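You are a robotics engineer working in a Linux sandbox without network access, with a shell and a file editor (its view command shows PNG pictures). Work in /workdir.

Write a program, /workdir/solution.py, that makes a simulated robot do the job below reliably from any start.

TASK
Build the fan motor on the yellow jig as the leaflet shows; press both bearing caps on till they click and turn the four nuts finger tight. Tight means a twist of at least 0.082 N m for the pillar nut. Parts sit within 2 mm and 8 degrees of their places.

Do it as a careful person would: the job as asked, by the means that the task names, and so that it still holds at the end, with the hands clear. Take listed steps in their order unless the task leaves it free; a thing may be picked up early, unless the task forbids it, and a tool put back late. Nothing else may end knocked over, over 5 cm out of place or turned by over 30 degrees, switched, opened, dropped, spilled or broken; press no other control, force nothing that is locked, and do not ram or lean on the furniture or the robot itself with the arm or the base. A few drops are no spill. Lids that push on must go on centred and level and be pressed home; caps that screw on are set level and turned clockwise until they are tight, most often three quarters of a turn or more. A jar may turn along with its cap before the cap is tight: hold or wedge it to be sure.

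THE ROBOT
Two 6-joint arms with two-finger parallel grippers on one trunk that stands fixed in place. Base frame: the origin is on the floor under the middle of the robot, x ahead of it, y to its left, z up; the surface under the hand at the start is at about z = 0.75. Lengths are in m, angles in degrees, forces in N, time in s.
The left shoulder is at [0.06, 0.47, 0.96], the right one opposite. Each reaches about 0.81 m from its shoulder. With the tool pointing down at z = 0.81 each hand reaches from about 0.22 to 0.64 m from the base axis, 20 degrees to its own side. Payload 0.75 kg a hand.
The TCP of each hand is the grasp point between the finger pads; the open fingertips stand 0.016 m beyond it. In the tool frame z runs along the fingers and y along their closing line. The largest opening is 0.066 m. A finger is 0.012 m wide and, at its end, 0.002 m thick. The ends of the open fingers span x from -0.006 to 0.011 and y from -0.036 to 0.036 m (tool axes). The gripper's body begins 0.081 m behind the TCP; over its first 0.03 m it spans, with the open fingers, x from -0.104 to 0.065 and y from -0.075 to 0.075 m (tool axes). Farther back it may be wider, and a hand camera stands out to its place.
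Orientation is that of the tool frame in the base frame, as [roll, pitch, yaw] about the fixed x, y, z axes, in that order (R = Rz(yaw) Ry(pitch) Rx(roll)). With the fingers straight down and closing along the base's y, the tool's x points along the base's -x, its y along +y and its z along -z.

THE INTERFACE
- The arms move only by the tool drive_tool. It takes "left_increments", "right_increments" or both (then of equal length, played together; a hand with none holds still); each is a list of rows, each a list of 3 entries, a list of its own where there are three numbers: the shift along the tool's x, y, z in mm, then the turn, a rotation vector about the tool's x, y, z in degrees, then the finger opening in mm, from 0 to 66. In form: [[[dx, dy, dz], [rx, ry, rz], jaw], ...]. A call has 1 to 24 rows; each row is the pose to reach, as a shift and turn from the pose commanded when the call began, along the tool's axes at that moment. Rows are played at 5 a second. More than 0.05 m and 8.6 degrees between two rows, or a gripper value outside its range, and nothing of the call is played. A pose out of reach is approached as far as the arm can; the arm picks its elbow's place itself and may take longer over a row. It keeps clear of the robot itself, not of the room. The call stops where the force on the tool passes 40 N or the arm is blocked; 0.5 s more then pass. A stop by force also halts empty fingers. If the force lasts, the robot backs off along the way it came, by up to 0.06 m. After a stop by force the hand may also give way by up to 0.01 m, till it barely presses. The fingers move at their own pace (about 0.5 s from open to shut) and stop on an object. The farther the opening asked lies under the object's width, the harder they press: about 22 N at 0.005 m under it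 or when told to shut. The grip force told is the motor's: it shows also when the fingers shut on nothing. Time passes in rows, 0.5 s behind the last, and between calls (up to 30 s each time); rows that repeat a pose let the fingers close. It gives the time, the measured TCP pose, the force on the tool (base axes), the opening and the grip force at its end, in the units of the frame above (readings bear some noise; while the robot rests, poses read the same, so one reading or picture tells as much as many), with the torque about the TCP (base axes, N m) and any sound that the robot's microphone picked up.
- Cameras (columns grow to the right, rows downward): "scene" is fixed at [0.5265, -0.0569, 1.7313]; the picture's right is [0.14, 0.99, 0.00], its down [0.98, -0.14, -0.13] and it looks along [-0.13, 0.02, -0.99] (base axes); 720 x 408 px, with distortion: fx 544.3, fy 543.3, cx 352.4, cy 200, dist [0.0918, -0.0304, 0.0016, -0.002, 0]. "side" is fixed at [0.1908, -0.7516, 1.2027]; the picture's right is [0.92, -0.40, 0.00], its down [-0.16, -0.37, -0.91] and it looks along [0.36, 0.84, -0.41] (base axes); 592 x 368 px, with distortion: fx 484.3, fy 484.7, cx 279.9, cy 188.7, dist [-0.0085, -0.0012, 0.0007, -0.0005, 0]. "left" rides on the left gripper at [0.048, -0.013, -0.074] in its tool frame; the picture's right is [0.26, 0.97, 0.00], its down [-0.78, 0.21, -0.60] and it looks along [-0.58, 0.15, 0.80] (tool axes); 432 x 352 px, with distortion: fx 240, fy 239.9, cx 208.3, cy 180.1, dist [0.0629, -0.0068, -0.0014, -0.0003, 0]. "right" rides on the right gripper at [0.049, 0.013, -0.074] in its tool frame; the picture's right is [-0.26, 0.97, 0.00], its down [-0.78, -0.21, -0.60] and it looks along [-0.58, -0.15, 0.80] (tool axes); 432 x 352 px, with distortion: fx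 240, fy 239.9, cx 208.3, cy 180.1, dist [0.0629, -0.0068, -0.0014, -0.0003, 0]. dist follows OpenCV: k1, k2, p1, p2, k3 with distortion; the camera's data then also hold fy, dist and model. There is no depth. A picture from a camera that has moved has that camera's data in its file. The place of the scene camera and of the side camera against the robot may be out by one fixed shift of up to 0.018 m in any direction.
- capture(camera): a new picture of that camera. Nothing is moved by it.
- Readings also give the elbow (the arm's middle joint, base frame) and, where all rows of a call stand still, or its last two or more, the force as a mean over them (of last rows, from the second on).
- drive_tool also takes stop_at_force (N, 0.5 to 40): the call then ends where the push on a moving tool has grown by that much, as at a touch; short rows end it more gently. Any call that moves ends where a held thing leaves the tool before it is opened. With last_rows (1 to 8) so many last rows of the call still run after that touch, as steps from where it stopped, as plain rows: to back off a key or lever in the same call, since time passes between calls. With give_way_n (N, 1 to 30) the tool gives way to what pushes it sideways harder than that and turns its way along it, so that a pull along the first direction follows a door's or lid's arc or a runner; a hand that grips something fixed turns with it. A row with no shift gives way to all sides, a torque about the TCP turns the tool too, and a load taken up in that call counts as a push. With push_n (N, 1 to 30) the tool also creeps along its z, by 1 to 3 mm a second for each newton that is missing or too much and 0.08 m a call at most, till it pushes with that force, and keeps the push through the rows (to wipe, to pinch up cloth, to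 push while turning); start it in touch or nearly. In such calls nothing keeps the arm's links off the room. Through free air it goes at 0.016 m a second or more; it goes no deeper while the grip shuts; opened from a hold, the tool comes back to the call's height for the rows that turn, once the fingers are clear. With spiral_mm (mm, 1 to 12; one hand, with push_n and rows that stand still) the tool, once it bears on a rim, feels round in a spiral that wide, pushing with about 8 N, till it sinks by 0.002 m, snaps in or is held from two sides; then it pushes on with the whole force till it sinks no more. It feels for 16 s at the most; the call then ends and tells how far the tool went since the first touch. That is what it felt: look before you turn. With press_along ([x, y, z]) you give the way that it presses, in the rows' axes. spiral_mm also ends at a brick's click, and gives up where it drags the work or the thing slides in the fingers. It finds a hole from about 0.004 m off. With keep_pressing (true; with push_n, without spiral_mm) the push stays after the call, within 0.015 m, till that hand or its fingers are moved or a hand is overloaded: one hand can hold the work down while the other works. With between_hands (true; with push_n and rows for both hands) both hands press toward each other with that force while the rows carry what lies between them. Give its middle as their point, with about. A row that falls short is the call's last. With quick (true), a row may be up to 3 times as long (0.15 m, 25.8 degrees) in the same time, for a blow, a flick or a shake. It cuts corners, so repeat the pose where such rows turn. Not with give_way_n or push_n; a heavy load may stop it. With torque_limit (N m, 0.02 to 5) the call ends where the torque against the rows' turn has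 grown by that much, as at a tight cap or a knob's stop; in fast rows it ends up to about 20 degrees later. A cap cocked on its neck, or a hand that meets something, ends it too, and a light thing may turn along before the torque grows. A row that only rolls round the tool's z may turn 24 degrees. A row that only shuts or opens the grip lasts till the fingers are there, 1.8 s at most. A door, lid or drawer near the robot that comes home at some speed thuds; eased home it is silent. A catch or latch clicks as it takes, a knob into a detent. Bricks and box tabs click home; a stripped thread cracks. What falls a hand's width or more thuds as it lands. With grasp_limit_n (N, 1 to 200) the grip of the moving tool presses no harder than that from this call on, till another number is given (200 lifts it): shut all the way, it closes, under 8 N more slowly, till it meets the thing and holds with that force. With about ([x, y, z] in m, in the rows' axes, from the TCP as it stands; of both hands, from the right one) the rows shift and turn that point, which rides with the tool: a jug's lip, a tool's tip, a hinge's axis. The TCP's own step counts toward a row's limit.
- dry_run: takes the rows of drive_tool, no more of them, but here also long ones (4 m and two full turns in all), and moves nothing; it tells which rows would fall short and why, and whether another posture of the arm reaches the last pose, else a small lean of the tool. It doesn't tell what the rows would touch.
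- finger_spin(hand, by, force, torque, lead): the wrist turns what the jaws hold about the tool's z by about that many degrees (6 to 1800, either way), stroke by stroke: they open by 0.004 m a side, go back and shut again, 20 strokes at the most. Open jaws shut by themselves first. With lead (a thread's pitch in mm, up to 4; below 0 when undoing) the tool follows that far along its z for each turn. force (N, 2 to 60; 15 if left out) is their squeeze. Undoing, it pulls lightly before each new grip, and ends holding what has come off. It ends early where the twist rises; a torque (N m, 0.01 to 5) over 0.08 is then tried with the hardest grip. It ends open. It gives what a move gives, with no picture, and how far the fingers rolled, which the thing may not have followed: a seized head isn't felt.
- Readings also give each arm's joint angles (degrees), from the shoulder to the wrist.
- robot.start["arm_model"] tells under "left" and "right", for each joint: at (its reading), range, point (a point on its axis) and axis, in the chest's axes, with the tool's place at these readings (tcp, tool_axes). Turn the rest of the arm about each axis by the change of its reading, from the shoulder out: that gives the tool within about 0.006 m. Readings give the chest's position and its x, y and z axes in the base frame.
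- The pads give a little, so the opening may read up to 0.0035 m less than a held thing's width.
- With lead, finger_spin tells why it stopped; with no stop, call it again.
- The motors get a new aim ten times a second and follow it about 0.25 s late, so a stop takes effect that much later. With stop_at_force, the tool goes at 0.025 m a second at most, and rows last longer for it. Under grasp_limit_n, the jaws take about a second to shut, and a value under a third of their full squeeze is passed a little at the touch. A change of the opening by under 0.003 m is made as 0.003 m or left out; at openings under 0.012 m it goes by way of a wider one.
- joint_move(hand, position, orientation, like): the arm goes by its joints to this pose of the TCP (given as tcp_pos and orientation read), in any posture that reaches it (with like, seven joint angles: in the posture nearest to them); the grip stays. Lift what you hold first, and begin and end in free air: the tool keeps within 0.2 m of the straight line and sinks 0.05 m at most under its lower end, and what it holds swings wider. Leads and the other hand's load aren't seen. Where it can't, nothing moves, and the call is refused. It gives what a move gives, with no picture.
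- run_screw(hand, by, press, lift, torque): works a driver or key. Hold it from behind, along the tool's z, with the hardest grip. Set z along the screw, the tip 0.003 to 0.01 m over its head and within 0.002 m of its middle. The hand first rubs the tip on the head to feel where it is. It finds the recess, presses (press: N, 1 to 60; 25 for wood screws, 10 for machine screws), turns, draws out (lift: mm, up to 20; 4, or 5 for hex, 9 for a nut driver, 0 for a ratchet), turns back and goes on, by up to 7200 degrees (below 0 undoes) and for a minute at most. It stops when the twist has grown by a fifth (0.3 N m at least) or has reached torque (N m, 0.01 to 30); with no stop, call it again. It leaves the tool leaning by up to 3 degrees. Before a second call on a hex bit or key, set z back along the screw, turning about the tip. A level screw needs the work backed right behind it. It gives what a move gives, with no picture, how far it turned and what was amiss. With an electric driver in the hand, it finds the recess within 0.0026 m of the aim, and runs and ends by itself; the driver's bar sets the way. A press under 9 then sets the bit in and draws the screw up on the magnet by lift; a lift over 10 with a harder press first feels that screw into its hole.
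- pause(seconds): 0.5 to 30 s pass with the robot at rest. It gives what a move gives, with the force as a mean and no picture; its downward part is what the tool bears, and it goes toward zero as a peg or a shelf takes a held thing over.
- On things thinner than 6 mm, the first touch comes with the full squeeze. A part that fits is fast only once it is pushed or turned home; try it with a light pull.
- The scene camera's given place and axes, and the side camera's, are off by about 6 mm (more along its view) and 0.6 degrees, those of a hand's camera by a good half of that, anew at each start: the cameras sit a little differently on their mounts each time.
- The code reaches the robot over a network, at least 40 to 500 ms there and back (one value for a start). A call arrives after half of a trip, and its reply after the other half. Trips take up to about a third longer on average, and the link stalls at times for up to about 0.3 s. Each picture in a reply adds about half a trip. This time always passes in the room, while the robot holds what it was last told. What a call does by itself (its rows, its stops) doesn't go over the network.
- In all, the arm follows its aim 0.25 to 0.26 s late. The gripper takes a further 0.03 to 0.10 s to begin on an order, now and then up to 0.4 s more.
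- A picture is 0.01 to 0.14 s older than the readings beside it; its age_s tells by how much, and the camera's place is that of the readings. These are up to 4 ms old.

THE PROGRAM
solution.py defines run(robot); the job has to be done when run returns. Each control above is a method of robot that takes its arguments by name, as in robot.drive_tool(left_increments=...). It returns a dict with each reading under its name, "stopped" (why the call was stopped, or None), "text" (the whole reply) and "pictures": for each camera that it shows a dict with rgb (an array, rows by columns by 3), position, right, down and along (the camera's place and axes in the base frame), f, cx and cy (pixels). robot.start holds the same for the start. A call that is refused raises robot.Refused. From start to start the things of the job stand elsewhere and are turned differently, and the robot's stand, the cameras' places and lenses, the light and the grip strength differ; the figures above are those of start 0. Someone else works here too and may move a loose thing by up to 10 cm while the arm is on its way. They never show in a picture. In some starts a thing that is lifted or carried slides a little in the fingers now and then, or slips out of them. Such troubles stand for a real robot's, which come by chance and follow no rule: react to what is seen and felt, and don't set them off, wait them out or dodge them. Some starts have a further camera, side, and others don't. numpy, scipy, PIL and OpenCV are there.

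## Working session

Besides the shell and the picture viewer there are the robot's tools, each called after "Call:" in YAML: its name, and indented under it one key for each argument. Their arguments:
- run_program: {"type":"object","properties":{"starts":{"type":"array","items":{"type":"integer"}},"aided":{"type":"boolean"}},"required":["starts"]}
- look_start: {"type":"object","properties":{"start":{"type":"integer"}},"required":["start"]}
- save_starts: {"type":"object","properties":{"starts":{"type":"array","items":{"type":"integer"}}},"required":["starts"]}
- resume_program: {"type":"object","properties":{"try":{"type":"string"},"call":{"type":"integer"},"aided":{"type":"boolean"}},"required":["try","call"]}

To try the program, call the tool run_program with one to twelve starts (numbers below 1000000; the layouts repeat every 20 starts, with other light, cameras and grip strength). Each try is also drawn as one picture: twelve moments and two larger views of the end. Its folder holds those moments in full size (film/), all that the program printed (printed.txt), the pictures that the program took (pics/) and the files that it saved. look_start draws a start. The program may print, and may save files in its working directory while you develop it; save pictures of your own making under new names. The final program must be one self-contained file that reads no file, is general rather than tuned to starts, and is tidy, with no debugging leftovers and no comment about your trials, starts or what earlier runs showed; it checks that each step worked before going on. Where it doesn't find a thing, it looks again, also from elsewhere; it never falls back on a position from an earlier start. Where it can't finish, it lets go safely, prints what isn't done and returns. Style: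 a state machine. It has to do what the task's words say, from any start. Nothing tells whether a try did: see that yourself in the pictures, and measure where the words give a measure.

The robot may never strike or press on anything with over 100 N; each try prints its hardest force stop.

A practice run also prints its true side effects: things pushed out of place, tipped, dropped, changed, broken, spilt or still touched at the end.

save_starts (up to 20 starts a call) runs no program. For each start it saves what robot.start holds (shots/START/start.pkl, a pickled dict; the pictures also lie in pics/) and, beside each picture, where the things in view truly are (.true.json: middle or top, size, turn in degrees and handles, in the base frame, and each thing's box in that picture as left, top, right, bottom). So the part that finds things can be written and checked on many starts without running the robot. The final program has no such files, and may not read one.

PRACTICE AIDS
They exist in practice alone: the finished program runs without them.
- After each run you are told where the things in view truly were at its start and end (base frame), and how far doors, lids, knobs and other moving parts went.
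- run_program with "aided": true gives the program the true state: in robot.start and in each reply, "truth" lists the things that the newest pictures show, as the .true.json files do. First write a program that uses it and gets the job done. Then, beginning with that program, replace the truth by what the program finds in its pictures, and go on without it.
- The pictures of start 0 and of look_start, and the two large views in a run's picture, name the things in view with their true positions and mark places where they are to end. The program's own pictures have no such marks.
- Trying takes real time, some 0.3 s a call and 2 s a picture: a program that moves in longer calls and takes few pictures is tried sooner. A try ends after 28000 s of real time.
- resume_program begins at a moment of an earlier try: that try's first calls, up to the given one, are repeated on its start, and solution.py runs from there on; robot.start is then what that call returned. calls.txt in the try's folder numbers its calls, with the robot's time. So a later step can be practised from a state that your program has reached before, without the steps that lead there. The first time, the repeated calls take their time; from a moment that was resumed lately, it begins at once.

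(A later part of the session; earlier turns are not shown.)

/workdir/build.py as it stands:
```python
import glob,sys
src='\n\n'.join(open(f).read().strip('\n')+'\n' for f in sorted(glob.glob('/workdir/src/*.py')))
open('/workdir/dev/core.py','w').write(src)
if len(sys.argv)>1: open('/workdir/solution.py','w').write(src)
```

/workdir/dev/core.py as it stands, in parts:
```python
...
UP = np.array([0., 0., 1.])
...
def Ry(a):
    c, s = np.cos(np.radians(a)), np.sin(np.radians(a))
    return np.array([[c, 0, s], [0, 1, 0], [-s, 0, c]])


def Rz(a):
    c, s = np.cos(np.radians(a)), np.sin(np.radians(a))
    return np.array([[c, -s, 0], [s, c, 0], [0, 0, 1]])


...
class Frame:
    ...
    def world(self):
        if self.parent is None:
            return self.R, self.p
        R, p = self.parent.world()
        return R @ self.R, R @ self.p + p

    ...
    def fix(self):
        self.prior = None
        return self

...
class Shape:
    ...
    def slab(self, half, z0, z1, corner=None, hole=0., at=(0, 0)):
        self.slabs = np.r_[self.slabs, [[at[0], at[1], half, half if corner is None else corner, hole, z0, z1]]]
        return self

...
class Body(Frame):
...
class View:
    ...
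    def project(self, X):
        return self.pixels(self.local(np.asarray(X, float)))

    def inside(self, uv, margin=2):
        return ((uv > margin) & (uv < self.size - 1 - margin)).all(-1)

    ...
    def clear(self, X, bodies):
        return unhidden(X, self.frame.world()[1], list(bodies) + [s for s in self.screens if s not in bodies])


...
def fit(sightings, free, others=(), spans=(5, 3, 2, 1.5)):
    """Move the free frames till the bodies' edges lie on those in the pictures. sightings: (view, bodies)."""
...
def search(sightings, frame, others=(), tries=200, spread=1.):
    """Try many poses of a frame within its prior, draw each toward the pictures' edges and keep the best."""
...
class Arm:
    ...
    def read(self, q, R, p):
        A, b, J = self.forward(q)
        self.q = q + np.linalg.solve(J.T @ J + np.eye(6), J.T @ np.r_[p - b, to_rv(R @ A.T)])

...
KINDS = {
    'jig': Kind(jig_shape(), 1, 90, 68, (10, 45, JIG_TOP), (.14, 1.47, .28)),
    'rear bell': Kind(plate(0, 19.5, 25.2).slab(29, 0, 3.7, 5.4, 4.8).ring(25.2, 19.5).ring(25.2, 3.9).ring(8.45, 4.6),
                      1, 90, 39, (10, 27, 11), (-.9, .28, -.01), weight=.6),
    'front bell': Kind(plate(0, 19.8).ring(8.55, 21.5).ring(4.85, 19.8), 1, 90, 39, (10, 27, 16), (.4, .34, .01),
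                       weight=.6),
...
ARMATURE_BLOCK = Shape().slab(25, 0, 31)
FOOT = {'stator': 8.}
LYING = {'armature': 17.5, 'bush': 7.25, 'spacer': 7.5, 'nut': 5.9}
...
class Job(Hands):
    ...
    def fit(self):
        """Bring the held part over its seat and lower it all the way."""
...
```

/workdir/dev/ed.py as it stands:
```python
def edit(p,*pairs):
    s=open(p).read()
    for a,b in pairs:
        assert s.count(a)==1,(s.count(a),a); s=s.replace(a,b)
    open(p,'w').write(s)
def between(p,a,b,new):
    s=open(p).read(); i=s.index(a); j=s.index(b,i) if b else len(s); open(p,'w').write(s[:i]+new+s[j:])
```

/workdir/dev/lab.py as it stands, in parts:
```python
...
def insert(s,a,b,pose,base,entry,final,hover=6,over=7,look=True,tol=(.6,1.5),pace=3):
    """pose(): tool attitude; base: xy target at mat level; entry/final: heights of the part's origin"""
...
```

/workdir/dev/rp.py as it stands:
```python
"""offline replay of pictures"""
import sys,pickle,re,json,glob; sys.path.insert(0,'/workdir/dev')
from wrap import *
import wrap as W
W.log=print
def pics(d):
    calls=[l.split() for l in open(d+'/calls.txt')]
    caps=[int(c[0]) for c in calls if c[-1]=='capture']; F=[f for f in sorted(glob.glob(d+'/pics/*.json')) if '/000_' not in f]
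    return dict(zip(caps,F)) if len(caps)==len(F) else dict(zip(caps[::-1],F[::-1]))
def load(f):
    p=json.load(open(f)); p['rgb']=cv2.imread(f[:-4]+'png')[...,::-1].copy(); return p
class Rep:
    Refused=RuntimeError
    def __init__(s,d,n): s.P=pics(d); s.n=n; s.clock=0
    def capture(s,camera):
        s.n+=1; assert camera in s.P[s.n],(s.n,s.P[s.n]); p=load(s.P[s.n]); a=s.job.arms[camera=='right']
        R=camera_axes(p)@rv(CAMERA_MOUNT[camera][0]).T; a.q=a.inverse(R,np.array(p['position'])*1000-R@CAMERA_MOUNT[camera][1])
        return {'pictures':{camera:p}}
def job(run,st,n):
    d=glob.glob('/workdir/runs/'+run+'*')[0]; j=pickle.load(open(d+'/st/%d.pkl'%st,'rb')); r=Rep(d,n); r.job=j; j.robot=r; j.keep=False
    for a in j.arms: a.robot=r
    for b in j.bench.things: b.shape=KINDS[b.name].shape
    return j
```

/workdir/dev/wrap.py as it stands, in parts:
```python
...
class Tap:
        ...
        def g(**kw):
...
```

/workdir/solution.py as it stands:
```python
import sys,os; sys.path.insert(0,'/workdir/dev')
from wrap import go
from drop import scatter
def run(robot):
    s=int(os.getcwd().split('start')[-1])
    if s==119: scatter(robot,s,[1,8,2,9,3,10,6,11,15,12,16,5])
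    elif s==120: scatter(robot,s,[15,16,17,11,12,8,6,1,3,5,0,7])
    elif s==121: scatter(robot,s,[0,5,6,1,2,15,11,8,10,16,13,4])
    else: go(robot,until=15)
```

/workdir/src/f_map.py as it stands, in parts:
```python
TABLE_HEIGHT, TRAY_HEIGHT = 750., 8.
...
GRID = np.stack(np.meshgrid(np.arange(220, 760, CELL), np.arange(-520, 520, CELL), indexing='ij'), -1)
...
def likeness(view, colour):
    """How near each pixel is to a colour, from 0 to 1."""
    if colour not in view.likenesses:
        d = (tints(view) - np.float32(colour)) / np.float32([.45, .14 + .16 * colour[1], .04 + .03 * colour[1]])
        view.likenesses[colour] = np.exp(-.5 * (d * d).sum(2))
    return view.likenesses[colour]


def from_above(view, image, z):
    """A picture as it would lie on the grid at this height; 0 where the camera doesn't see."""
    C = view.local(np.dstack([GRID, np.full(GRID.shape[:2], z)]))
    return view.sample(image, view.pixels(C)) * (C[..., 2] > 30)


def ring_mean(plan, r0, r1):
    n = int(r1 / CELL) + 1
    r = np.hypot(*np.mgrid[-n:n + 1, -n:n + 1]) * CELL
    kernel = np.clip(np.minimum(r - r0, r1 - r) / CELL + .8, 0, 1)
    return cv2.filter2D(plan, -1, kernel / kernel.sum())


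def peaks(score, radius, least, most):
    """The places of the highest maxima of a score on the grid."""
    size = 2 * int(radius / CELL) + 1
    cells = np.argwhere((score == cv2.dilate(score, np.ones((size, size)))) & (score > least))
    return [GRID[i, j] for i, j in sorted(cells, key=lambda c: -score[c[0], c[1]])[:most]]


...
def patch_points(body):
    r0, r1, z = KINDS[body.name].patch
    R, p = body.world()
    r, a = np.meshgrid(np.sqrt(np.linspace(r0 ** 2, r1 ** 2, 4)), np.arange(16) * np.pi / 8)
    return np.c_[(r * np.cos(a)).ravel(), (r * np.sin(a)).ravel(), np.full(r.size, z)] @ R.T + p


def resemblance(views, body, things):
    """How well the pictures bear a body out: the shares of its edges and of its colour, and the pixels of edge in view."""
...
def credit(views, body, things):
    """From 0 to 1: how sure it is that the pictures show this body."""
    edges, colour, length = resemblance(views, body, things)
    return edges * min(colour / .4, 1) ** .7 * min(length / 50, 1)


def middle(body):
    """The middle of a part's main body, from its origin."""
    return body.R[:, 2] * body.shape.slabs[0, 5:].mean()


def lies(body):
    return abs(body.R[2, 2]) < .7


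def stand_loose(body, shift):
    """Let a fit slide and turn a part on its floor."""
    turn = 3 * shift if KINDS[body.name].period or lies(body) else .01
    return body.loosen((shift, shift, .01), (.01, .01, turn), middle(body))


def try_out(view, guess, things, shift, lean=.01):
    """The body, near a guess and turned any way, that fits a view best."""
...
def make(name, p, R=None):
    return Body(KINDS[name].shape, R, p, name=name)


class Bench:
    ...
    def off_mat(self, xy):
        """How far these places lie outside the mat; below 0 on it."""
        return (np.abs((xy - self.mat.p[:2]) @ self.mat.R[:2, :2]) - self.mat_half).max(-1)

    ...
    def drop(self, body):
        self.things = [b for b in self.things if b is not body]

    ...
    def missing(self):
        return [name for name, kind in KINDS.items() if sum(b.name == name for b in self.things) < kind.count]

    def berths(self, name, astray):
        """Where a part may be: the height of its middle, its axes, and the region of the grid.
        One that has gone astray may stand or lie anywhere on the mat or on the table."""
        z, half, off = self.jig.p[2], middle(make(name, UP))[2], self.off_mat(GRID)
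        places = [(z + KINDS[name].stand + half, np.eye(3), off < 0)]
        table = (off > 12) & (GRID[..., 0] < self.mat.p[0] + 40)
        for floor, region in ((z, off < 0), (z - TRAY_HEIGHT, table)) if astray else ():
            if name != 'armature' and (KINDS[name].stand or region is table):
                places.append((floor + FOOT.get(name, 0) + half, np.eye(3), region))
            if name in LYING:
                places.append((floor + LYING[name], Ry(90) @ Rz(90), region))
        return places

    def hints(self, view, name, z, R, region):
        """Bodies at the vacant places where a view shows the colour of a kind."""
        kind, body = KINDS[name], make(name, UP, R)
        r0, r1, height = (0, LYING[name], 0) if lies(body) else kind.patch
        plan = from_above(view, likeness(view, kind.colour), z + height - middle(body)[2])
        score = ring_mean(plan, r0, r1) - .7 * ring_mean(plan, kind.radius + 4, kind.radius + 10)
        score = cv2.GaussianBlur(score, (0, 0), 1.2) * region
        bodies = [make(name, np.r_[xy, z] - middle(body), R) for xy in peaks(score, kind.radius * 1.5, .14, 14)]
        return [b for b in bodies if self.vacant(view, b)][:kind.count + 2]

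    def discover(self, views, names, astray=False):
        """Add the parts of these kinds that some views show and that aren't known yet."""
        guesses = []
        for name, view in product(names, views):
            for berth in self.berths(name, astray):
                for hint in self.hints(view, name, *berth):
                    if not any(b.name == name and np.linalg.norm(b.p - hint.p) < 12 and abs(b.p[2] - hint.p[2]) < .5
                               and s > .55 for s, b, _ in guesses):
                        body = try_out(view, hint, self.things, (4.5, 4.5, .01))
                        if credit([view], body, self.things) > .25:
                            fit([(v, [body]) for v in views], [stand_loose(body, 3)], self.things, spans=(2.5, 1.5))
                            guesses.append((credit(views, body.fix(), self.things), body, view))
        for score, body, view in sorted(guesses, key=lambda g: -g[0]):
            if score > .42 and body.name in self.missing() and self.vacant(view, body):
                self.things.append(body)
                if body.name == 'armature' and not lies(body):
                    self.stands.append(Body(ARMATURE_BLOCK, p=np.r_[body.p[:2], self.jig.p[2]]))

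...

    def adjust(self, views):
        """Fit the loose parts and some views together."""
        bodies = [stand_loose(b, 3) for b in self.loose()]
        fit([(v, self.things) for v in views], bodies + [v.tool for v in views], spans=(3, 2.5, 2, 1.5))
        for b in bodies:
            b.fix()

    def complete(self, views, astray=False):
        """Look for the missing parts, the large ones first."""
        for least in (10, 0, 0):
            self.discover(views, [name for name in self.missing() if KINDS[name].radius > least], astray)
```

View /workdir/v/a.png

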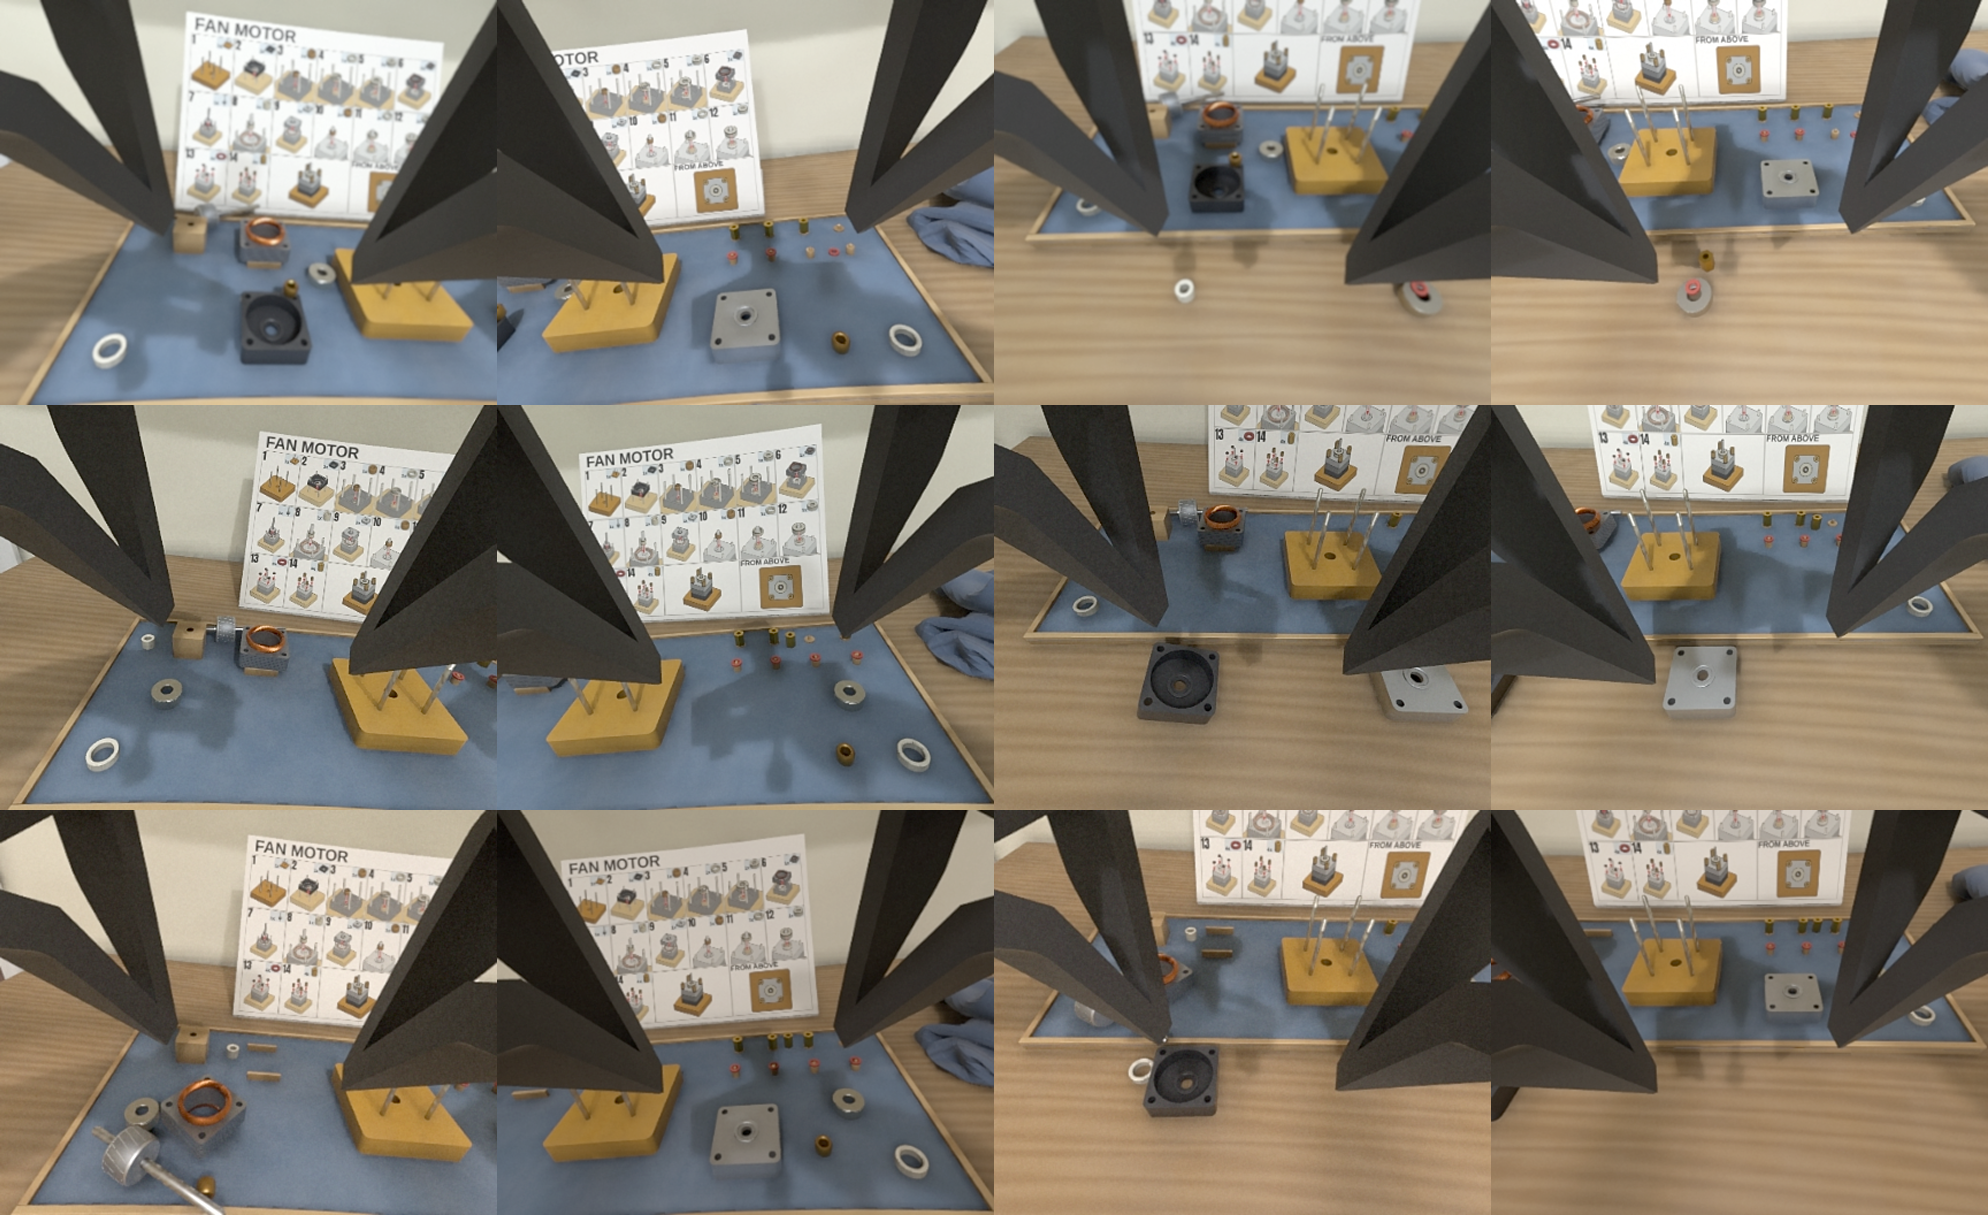

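```bash
cd /workdir; python3 - <<'E'
import re,glob,numpy as np,collections
rel=collections.defaultdict(list); ag=collections.defaultdict(list); chk=collections.defaultdict(list); wig=collections.Counter(); calls=collections.defaultdict(list)
for f in sorted(glob.glob('runs/050_start11[0-8]/log.txt')+glob.glob('runs/048_start*/log.txt')):
    st=('',0)
    for l in open(f):
        m=re.match(r'(\d+) t=(\d+) (\w+) (\d+) (.*)',l)
        if m:
            if st[0]=='FIT': calls[st[1]].append(int(m.group(1))-st[2])
            st=(m.group(3),int(m.group(4)),int(m.group(1))); continue
        if 'release at' in l and st[0]=='FIT': rel[st[1]].append(float(l.split()[3]))
        if 'wiggled' in l: wig[st[1]]+=1
        m=re.search(r'\| ([a-z ]+) ([\d.]+) [\d.]+ \d+ moved \[(.*?)\] \[(.*?)\] at \[(.*?)\] \[(.*?)\]',l)
        if m and st[0]=='FIT': ag[st[1]].append(float(m.group(2)))
        if m and st[0]=='CHECK': chk[st[1]].append((float(m.group(2)),float(m.group(5).split()[2]),np.hypot(*np.array(m.group(6).split(),float)[:2])))
for k in range(19):
    c=np.array(chk[k]).reshape(-1,3)
    print(k,'rel',sorted(rel[k])[:1],sorted(rel[k])[-2:],'agree',np.percentile(ag[k],[0,10,50]).round(2),'wig',wig[k],'calls',int(np.median(calls[k])),max(calls[k]),'check',*( [np.sort(c[:,0])[:2],c[:,1].min(),c[:,1].max(),c[:,2].max().round()] if len(c) else []))
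E
grep -n "step 10: the felt" -B5 runs/050_start112/log.txt | cut -c1-170 | sed 's/  */ /g' | head -7
```

```text
0 rel [24.9] [25.4, 29.9] agree [0.65 0.68 0.72] wig 3 calls 16 27 check [0.69 0.71] 24.0 24.2 0.0
1 rel [27.6] [29.1, 29.5] agree [0.48 0.55 0.62] wig 1 calls 20 28 check [0.42 0.45] 27.4 29.1 1.0
2 rel [29.6] [31.4, 32.7] agree [0.37 0.41 0.53] wig 0 calls 17 29 check [0.75 0.78] 30.2 31.6 2.0
3 rel [29.3] [30.2, 30.9] agree [0.55 0.62 0.69] wig 1 calls 21 29 check [0.57 0.59] 29.1 30.3 2.0
4 rel [44.1] [45.0, 51.9] agree [0.46 0.5  0.65] wig 12 calls 18 40 check [0.42 0.63] 42.8 49.1 4.0
5 rel [41.8] [42.2, 44.1] agree [0.64 0.64 0.67] wig 1 calls 22 36 check [0.56 0.59] 42.4 44.2 1.0
6 rel [65.2] [66.3, 66.9] agree [0.39 0.46 0.57] wig 0 calls 20 30 check [0.64 0.67] 64.8 65.9 1.0
7 rel [63.6] [64.2, 64.3] agree [0.67 0.71 0.76] wig 1 calls 25 48 check [0.66 0.66] 63.6 64.4 0.0
8 rel [83.9] [85.2, 85.2] agree [0.52 0.58 0.66] wig 1 calls 23 33 check [0.55 0.57] 83.9 85.0 1.0
9 rel [84.5] [86.8, 88.0] agree [0.28 0.37 0.44] wig 2 calls 31 42 check [0.42 0.5 ] 85.6 86.6 1.0
10 rel [84.8] [85.5, 85.6] agree [0.58 0.63 0.67] wig 0 calls 26 35 check [0.55 0.55] 85.1 85.8 2.0
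11 rel [86.2] [87.5, 89.7] agree [0.44 0.48 0.55] wig 4 calls 18 28 check [0.51 0.53] 83.4 84.5 1.0
12 rel [86.4] [88.1, 88.8] agree [0.49 0.51 0.57] wig 1 calls 17 27 check [0.52 0.59] 82.5 84.6 1.0
13 rel [85.9] [87.6, 88.1] agree [0.47 0.54 0.66] wig 1 calls 16 25 check [0.54 0.63] 81.7 84.5 1.0
14 rel [86.3] [88.7, 88.8] agree [0.51 0.55 0.61] wig 4 calls 16 30 check [0.54 0.57] 82.5 84.7 1.0
15 rel [] [] agree [0.79 0.79 0.8 ] wig 1 calls 10 17 check
16 rel [] [] agree [0.65 0.78 0.81] wig 0 calls 16 21 check
17 rel [] [] agree [0.57 0.66 0.81] wig 2 calls 12 16 check
18 rel [] [] agree [0.68 0.69 0.73] wig 2 calls 15 16 check
208- 379 see l 0.71/1801 sur [0.2 0. 0.1] 0.0 r 0.62/1143 sur [ 0.2 -0.1 0.1] 0.0 | felt 0.44 0.03 380 moved [ 0.1 -0. -0.2] [ 0. 0. -0.] at [ 1.4 0.1 143. ] [ 
209- 380 sink 10.5 [-0.45 0.03 -9.66] F [-0.5 -1.1 1.4]
210- 383 settle r 3 [-0.24 0.09 -0.21]
211- 385 see l 0.67/1367 sur [-0. -0.1 0.1] 0.0 r 0.58/1600 sur [ 0.4 -0.2 -0.4] 0.1 | felt 0.40 0.02 329 moved [-0.2 0.1 0.5] [ 0. 1. -0.] at [ 0.9 0.7 97.1] [ 
212- 387 see l 0.67/1362 sur [0. 0. 0.] 0.0 r 0.60/1604 sur [ 0. 0. -0.1] 0.0 | felt 0.41 0.03 317 moved [-0.2 0.2 0.7] [-1. 1. 0.] at [ 0.9 0.7 96.4] [ -1. 
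213:>>> fit, step 10: the felt is not seen in the fingers
--
```

```bash
cd /workdir; python3 - <<'E'
exec(open('dev/ed.py').read())
between('src/f_map.py','    def berths(','    def adjust(','''    def berths(self, name, astray):
        """Where a part may be: its floor, the height of its middle over that, its axes, and the region of the grid.
        One that has gone astray may stand or lie anywhere on the mat, on the table or on a large thing."""
        z, half, off = self.jig.p[2], middle(make(name, UP))[2], self.off_mat(GRID)
        places = [(z, KINDS[name].stand + half, np.eye(3), off < 0)]
        floors = [(z, off < 0), (z - TRAY_HEIGHT, (off > 12) & (GRID[..., 0] < self.mat.p[0] + 40))]
        for body in self.things:
            if KINDS[body.name].period == 90 and KINDS[name].period != 90:
                (R, p), slab = body.world(), body.shape.slabs[0]
                floors.append((p[2] + slab[6], np.abs((GRID - p[:2]) @ R[:2, :2]).max(2) < slab[2]))
        for floor, region in floors if astray else ():
            if name != 'armature' and (KINDS[name].stand or floor != z):
                places.append((floor, FOOT.get(name, 0) + half, np.eye(3), region))
            if name in LYING and floor <= z:
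                places.append((floor, LYING[name], Ry(90) @ Rz(90), region))
        return places

    def hints(self, view, name, floor, height, R, region):
        """Bodies at the vacant places where a view shows the colour of a kind."""
        kind, offset = KINDS[name], middle(make(name, UP, R))
        r0, r1, z = kind.patch if R[2, 2] > .7 else (0, LYING[name], 0)
        plan = from_above(view, likeness(view, kind.colour), floor + height + z - offset[2])
        score = ring_mean(plan, r0, r1) - .7 * ring_mean(plan, kind.radius + 4, kind.radius + 10)
        places = peaks(cv2.GaussianBlur(score, (0, 0), 1.2) * region, kind.radius * 1.5, .1, 14)
        bodies = [make(name, np.r_[xy, floor + height] - offset, R) for xy in places]
        return [b for b in bodies if self.vacant(view, b, floor)][:kind.count + 2]

    def discover(self, views, names, astray=False):
        """Add the parts of these kinds that some views show and that aren't known yet."""
        guesses = []
        for name in names:
            for berth in self.berths(name, astray):
                sure = []
                for view in views:
                    for hint in self.hints(view, name, *berth):
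                        if any(np.linalg.norm(p - hint.p) < 12 for p in sure):
                            continue
                        body = try_out(view, hint, self.things, (4.5, 4.5, .01))
                        if credit([view], body, self.things) > .25:
                            fit([(v, [body]) for v in views], [stand_loose(body, 3)], self.things, spans=(2.5, 1.5))
                            guesses.append((credit(views, body.fix(), self.things), body, view, berth[0]))
                            sure += [body.p] * (guesses[-1][0] > .55)
        for score, body, view, floor in sorted(guesses, key=lambda g: -g[0]):
            if score > .42 and body.name in self.missing() and self.vacant(view, body, floor):
                self.things.append(body)
                if body.name == 'armature' and not lies(body):
                    self.stands.append(Body(ARMATURE_BLOCK, p=np.r_[body.p[:2], floor]))

    def vacant(self, view, body, floor):
        """Whether nothing that is known accounts for the place where a view shows this body over a floor."""
        X = patch_points(body)
        rays = X - view.frame.world()[1]
        behind = X + rays * (np.maximum(X[:, 2:] - floor - .5, 0) / np.maximum(-rays[:, 2:], 20))
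        return view.clear(behind, self.things).mean() > .6 and view.inside(view.project(X)).mean() > .6

''')
edit('src/f_map.py',("sure += [body.p] * (guesses[-1][0] > .55)","sure += [body.p] if guesses[-1][0] > .55 else []"))
E
python3 build.py
cat > dev/d2.py <<'E'
import sys; sys.path.insert(0,'/workdir/dev')
from rp import *
import copy
s=int(sys.argv[1]); j,V=pickle.load(open('/workdir/runs/050_start%d/drop.pkl'%s,'rb')); b=j.bench
for x in b.things: x.shape=KINDS[x.name].shape
base=list(b.things); print(s,'jig',b.jig.p.round(),'missing',b.missing())
def show(ks):
    b.things=list(base); views=[v for k in ks for v in V[k]]; t=time.process_time(); b.complete(views,True)
    print(ks,'%.0fs'%(time.process_time()-t),'; '.join('%s%s %d %d %.0f e%.2f c%.2f'%(x.name[:7],' L' if lies(x) else '',*(x.p+middle(x))[:2],(x.p)[2]-b.jig.p[2],*resemblance(views,x,b.things)[:2]) for x in b.things if x not in base))
for ks in eval(sys.argv[2]): show(ks)
E
(python3 dev/d2.py 119 "[[0],[2],[0,3],[1,2]]" > /tmp/a & python3 dev/d2.py 121 "[[0],[2],[0,3],[1,2]]" > /tmp/b; wait); cat /tmp/a /tmp/b
```

```text
119 jig [522. -56. 756.] missing ['armature', 'bush', 'felt', 'cap', 'spacer', 'washer', 'nut']
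[0] 17s felt 465 -324 0 e0.91 c0.87; felt 450 210 0 e0.90 c0.95; cap 540 15 -0 e0.67 c0.91; nut 624 -215 2 e0.83 c0.40; nut 629 -264 0 e0.75 c0.58; bush L 461 -272 7 e0.80 c0.36; washer 568 -291 10 e0.73 c0.47; spacer L 577 -310 7 e0.66 c0.41; bush L 574 185 7 e0.66 c0.43; armatur L 641 49 17 e0.54 c0.45; nut 498 61 19 e0.50 c0.36
[2] 18s cap 540 15 0 e0.69 c0.85; cap 356 -102 -8 e0.67 c0.66; spacer 359 98 -8 e0.86 c0.85; nut 625 -216 2 e0.72 c0.58; nut 630 -264 0 e0.71 c0.58; bush L 527 58 7 e0.89 c0.02; bush 504 60 19 e0.55 c0.53; nut 389 -108 -8 e0.69 c0.28; armatur L 645 -164 17 e0.49 c0.46
[0, 3] 46s felt 465 -324 0 e0.91 c0.87; felt 450 210 0 e0.90 c0.95; cap 540 15 0 e0.65 c0.89; bush 462 -272 0 e0.78 c0.40; washer 581 -293 0 e0.74 c0.44; nut 625 -215 2 e0.68 c0.45; nut 627 -264 2 e0.65 c0.57; bush 502 58 19 e0.50 c0.44
[1, 2] 38s felt 464 -325 0 e0.94 c0.87; felt 450 210 0 e0.91 c0.81; cap 540 15 0 e0.68 c0.86; cap 356 -102 -8 e0.67 c0.66; spacer 359 98 -8 e0.86 c0.85; bush 462 -272 -0 e0.82 c0.47; nut 626 -216 2 e0.77 c0.43; nut 627 -264 0 e0.63 c0.45; nut 389 -108 -8 e0.72 c0.28; bush 502 59 19 e0.55 c0.49
121 jig [509. -56. 754.] missing ['rear bell', 'stator', 'armature', 'bush', 'felt', 'cap', 'spacer', 'washer', 'nut']
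[0] 20s cap 500 -291 0 e0.75 c0.75; stator 480 139 8 e0.72 c0.44; armatur L 437 189 18 e0.68 c0.45; felt 591 120 -0 e0.49 c0.41; nut 609 -268 0 e0.80 c0.37; nut 612 -241 -0 e0.75 c0.40; washer 570 -270 0 e0.72 c0.69; bush L 584 186 7 e0.77 c0.75; bush 457 -258 -0 e0.75 c0.34; washer 570 -319 0 e0.64 c0.68
[2] 27s felt 377 136 -8 e0.91 c0.89; rear be 365 93 -8 e0.77 c0.68; spacer 587 118 0 e0.79 c0.94; nut 610 -241 0 e0.70 c0.41; nut L 612 -269 6 e0.53 c0.42; bush L 540 93 7 e0.61 c0.34
[0, 3] 34s cap 500 -291 0 e0.79 c0.84; armatur L 437 189 18 e0.59 c0.46; stator 479 139 8 e0.57 c0.41; felt 590 120 -0 e0.44 c0.42; bush 456 -258 0 e0.76 c0.40; washer 558 -267 10 e0.73 c0.65; nut 609 -267 0 e0.72 c0.41; nut 612 -241 -0 e0.69 c0.40; washer 558 -315 10 e0.68 c0.59; bush L 601 -317 7 e0.49 c0.55
[1, 2] 28s felt 377 136 -8 e0.92 c0.89; rear be 365 93 -8 e0.79 c0.68; cap 501 -292 0 e0.77 c0.78; armatur L 436 188 17 e0.71 c0.47; stator 479 138 8 e0.69 c0.47; spacer 586 118 0 e0.82 c0.71; bush L 454 -259 7 e0.79 c0.49; nut 612 -241 -0 e0.69 c0.38; nut L 420 128 6 e0.56 c0.38; bush L 540 93 7 e0.54 c0.28
```

```bash
cd /workdir && wc -l src/*.py && cat solution.py && cat dev/wrap.py
```

```text
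   56 src/a_geo.py
  399 src/b_vis.py
  334 src/c_arm.py
   59 src/d_parts.py
  121 src/e_plan.py
  251 src/f_map.py
  625 src/g_job.py
 1845 total
import sys,os; sys.path.insert(0,'/workdir/dev')
from wrap import go
from drop import scatter
def run(robot):
    s=int(os.getcwd().split('start')[-1])
    if s==119: scatter(robot,s,[1,8,2,9,3,10,6,11,15,12,16,5])
    elif s==120: scatter(robot,s,[15,16,17,11,12,8,6,1,3,5,0,7])
    elif s==121: scatter(robot,s,[0,5,6,1,2,15,11,8,10,16,13,4])
    else: go(robot,until=15)
"""dev wrapper round core.Job: logs, overlays, checkpoints"""
import pickle,sys,os,time,glob,traceback,builtins
from core import *
import core
np.set_printoptions(precision=2,suppress=True,linewidth=220)
def log(*a): builtins.print(*a,file=open('log.txt','a'))
class Tap:
    def __init__(s,robot,n=0): s.r=robot; s.n=n; s.start=robot.start; s.Refused=robot.Refused; s.clock=0
    def __getstate__(s): return dict(n=s.n,clock=s.clock)
    def __setstate__(s,d): s.__dict__.update(d)
    def __getattr__(s,k):
        if k.startswith('__') or k in('r','n','clock'): raise AttributeError(k)
        f=getattr(s.r,k)
        def g(**kw):
            try: o=f(**kw)
            except s.Refused as e:
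                s.n+=COUNT_REFUSED; builtins.print(s.n,k,'REFUSED',str(e)[:150],file=open('trace.txt','a')); raise
            s.n+=1
            if k!='capture':
                s.clock=o['clock']
                extra=[l for l in o['text'].split('\n') if not l.startswith(('clock','left_','right_','chest','stops so','stopped in','left joints','right joints'))]
                n=kw.get('hand') or ('left' if 'left_increments' in kw else 'right')
                builtins.print(s.n,k[:5],n[0],len(kw.get(n+'_increments',())),o['clock'],np.array(o[n+'_tcp_pos'])*1000,o[n+'_joint angles'],o[n+'_wrist_force'],o[n+'_wrist_torque'][2],o[n+'_finger_gap'],file=open('trace.txt','a'))
                s.__dict__.setdefault('rec',[]).append((o[n+'_wrist_torque'][2],o[n+'_finger_gap']*1000))
                if extra or o['stopped']: log('   !!',s.n,k,str(o['stopped'])[:120],str(extra)[:300])
            return o
        return g
COUNT_REFUSED=1
def draw(view,bodies,others=(),s=2,crop=None,gamma=.7,span=2,flip=True):
    im=cv2.resize((255*(view.rgb[...,::-1]/255.)**gamma).astype(np.uint8),None,fx=s,fy=s,interpolation=cv2.INTER_CUBIC)
    if bodies:
      e=Edges(view,bodies,others).seek(span); r=e.misses()
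      for uv,w,m in zip(e.uv,e.weight/np.maximum(e.share,1e-6),r):
        c=(0,255,0) if w>.3 and abs(m)<.7 else ((0,255,255) if w>.3 else (255,0,255))
        cv2.circle(im,tuple(np.round((uv+.5)*s-.5).astype(int)),0 if s<3 else 1,c,-1)
    if crop is not None:
        x,y,w,h=[int(v*s) for v in crop]; x=max(0,min(x,im.shape[1]-w)); y=max(0,min(y,im.shape[0]-h)); im=im[y:y+h,x:x+w]
    return np.ascontiguousarray(im[::-1,::-1]) if flip else im
View.__getstate__=lambda s:{k:v for k,v in s.__dict__.items() if k not in('img','gx','gy','nearest','tint','likenesses')}
def _set(s,d):
    s.__dict__.update(d); View.__init__(s,dict(rgb=s.rgb,f=s.focal[0],fy=s.focal[1],cx=s.centre[0],cy=s.centre[1],dist=s.dist),s.frame,s.screens)
View.__setstate__=_set
_settle=Arm.settle
def settle(a,*x,**k):
    n=a.robot.n; m=_settle(a,*x,**k); log('   ',a.robot.n,'settle',a.name[0],a.robot.n-n,m); return m
Arm.settle=settle
_sink=Arm.sink
def sink(a,d):
    p=a.pose()[1]; _sink(a,d); log('   ',a.robot.n,'sink',round(d,1),a.pose()[1]-p,'F',a.force)
Arm.sink=sink
def say(*a): log('>>>',*a); (builtins.print(*a) if 'is done' not in str(a) else None)
core.print=say
class Dev(Job):
    keep=True
    def see(s,arms,*loose):
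        before=[(b.R.copy(),b.p.copy()) for b in loose]
        os.makedirs('see',exist_ok=True)
        views=super().see(arms,*loose); T=s.bench.things; J=s.bench.jig.p
        t='    %d see'%s.robot.n
        for v in views:
            e=Edges(v,T).seek(1.5); d=v.tool.offset(); t+=' %s %.2f/%d sur %s %.1f'%(v.arm.name[0],*e.agreement(),d[:3].round(1),np.degrees(np.linalg.norm(d[3:])))
        for b,(R,p) in zip(loose,before):
            t+=' | %s %.2f %.2f %d moved %s %s at %s %s'%(b.name,*resemblance(views,b,T),(b.p-p).round(1),to_rv(b.R@R.T).round(0),(b.world()[1]-J).round(1),to_rv(b.world()[0]).round(0))
        log(t); s.last=views
        if s.keep: cv2.imwrite('see/%04d.jpg'%s.robot.n,np.hstack([draw(v,T) for v in views]),[1,88])
        return views
    def advance(s):
        if s.state in(State.CHOOSE,State.FIT,State.TIGHTEN,State.RECOVER,State.PRESS,State.CHECK):
            s.last=None; os.makedirs('st',exist_ok=True); pickle.dump(s,open('st/%d.pkl'%s.robot.n,'wb'))
        log(s.robot.n,'t=%d'%s.robot.clock,s.state.name,s.done,STEPS[min(s.done,18)].name)
        was=s.state; r=super().advance()
        if was is State.CHOOSE and r is State.PICK: p=s.plan; log('    plan %.2f'%p.score,p.arm.name,p.part.p,p.tilt,round(p.take),round(p.give),p.spot)
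        if was in(State.SURVEY,State.FIND) and s.bench: log('    map',s.bench.jig.p,round(bearing(s.bench.jig.R[:,0]),1),s.bench.mat.p,s.bench.mat_half,'missing',s.bench.missing(),[(b.name,*b.p.round().astype(int).tolist()[:2]) for b in s.bench.loose()])
        if s.done>=getattr(s,'until',99): return None
        return r
    def wrench(s,g,h,idle):
        s.robot.rec=[]; r=super().wrench(g,h,idle); R=np.array(s.robot.rec[1:-1]).reshape(-1,2).T; log('   ',s.robot.n,'wrench',g.arm.name[0],np.round(g[1:]),'idle',round(idle,2),r,R[0],R[1].round(1)); return r
    def let_go(s,arm,jaw):
        log('   ',s.robot.n,'release at',round(s.held_height(),1),'low',s.step.low,arm.force); super().let_go(arm,jaw)
    def nut_height(s,arm,h):
        r=super().nut_height(arm,h); log('   ',s.robot.n,'nut height',round(r,2),round(bearing(s.plan.part.R[:,0])%60),np.round(resemblance(s.last,s.plan.part,s.bench.things),2),'jig',s.bench.jig.p[:2],round(bearing(s.bench.jig.R[:,0]),1)); return r
    def wiggle(s,p,*a):
        h=s.held_height(); super().wiggle(p,*a); log('   ',s.robot.n,'wiggled',round(h,1),'->',round(s.held_height(),1),s.plan.arm.force)
def go(robot,run=None,call=None,until=99,state=None):
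    if run:
        j=pickle.load(open(glob.glob('/workdir/runs/%s*'%run)[0]+'/st/%d.pkl'%call,'rb')); t=j.robot; t.r,t.start,t.Refused=robot,robot.start,robot.Refused
        for b in j.bench.things: b.shape=KINDS[b.name].shape
        if 'built' in j.bench.__dict__:
            for b in j.bench.__dict__.pop('built')[1:]: b.move_to(j.bench.jig)
        if state: j.state=State[state]
    else: j=Dev(Tap(robot))
    j.until=until
    try: j.run()
    except Exception: log(traceback.format_exc()); builtins.print(traceback.format_exc()[-700:])
    builtins.print('END',j.robot.n,j.robot.clock,'done',j.done)
```

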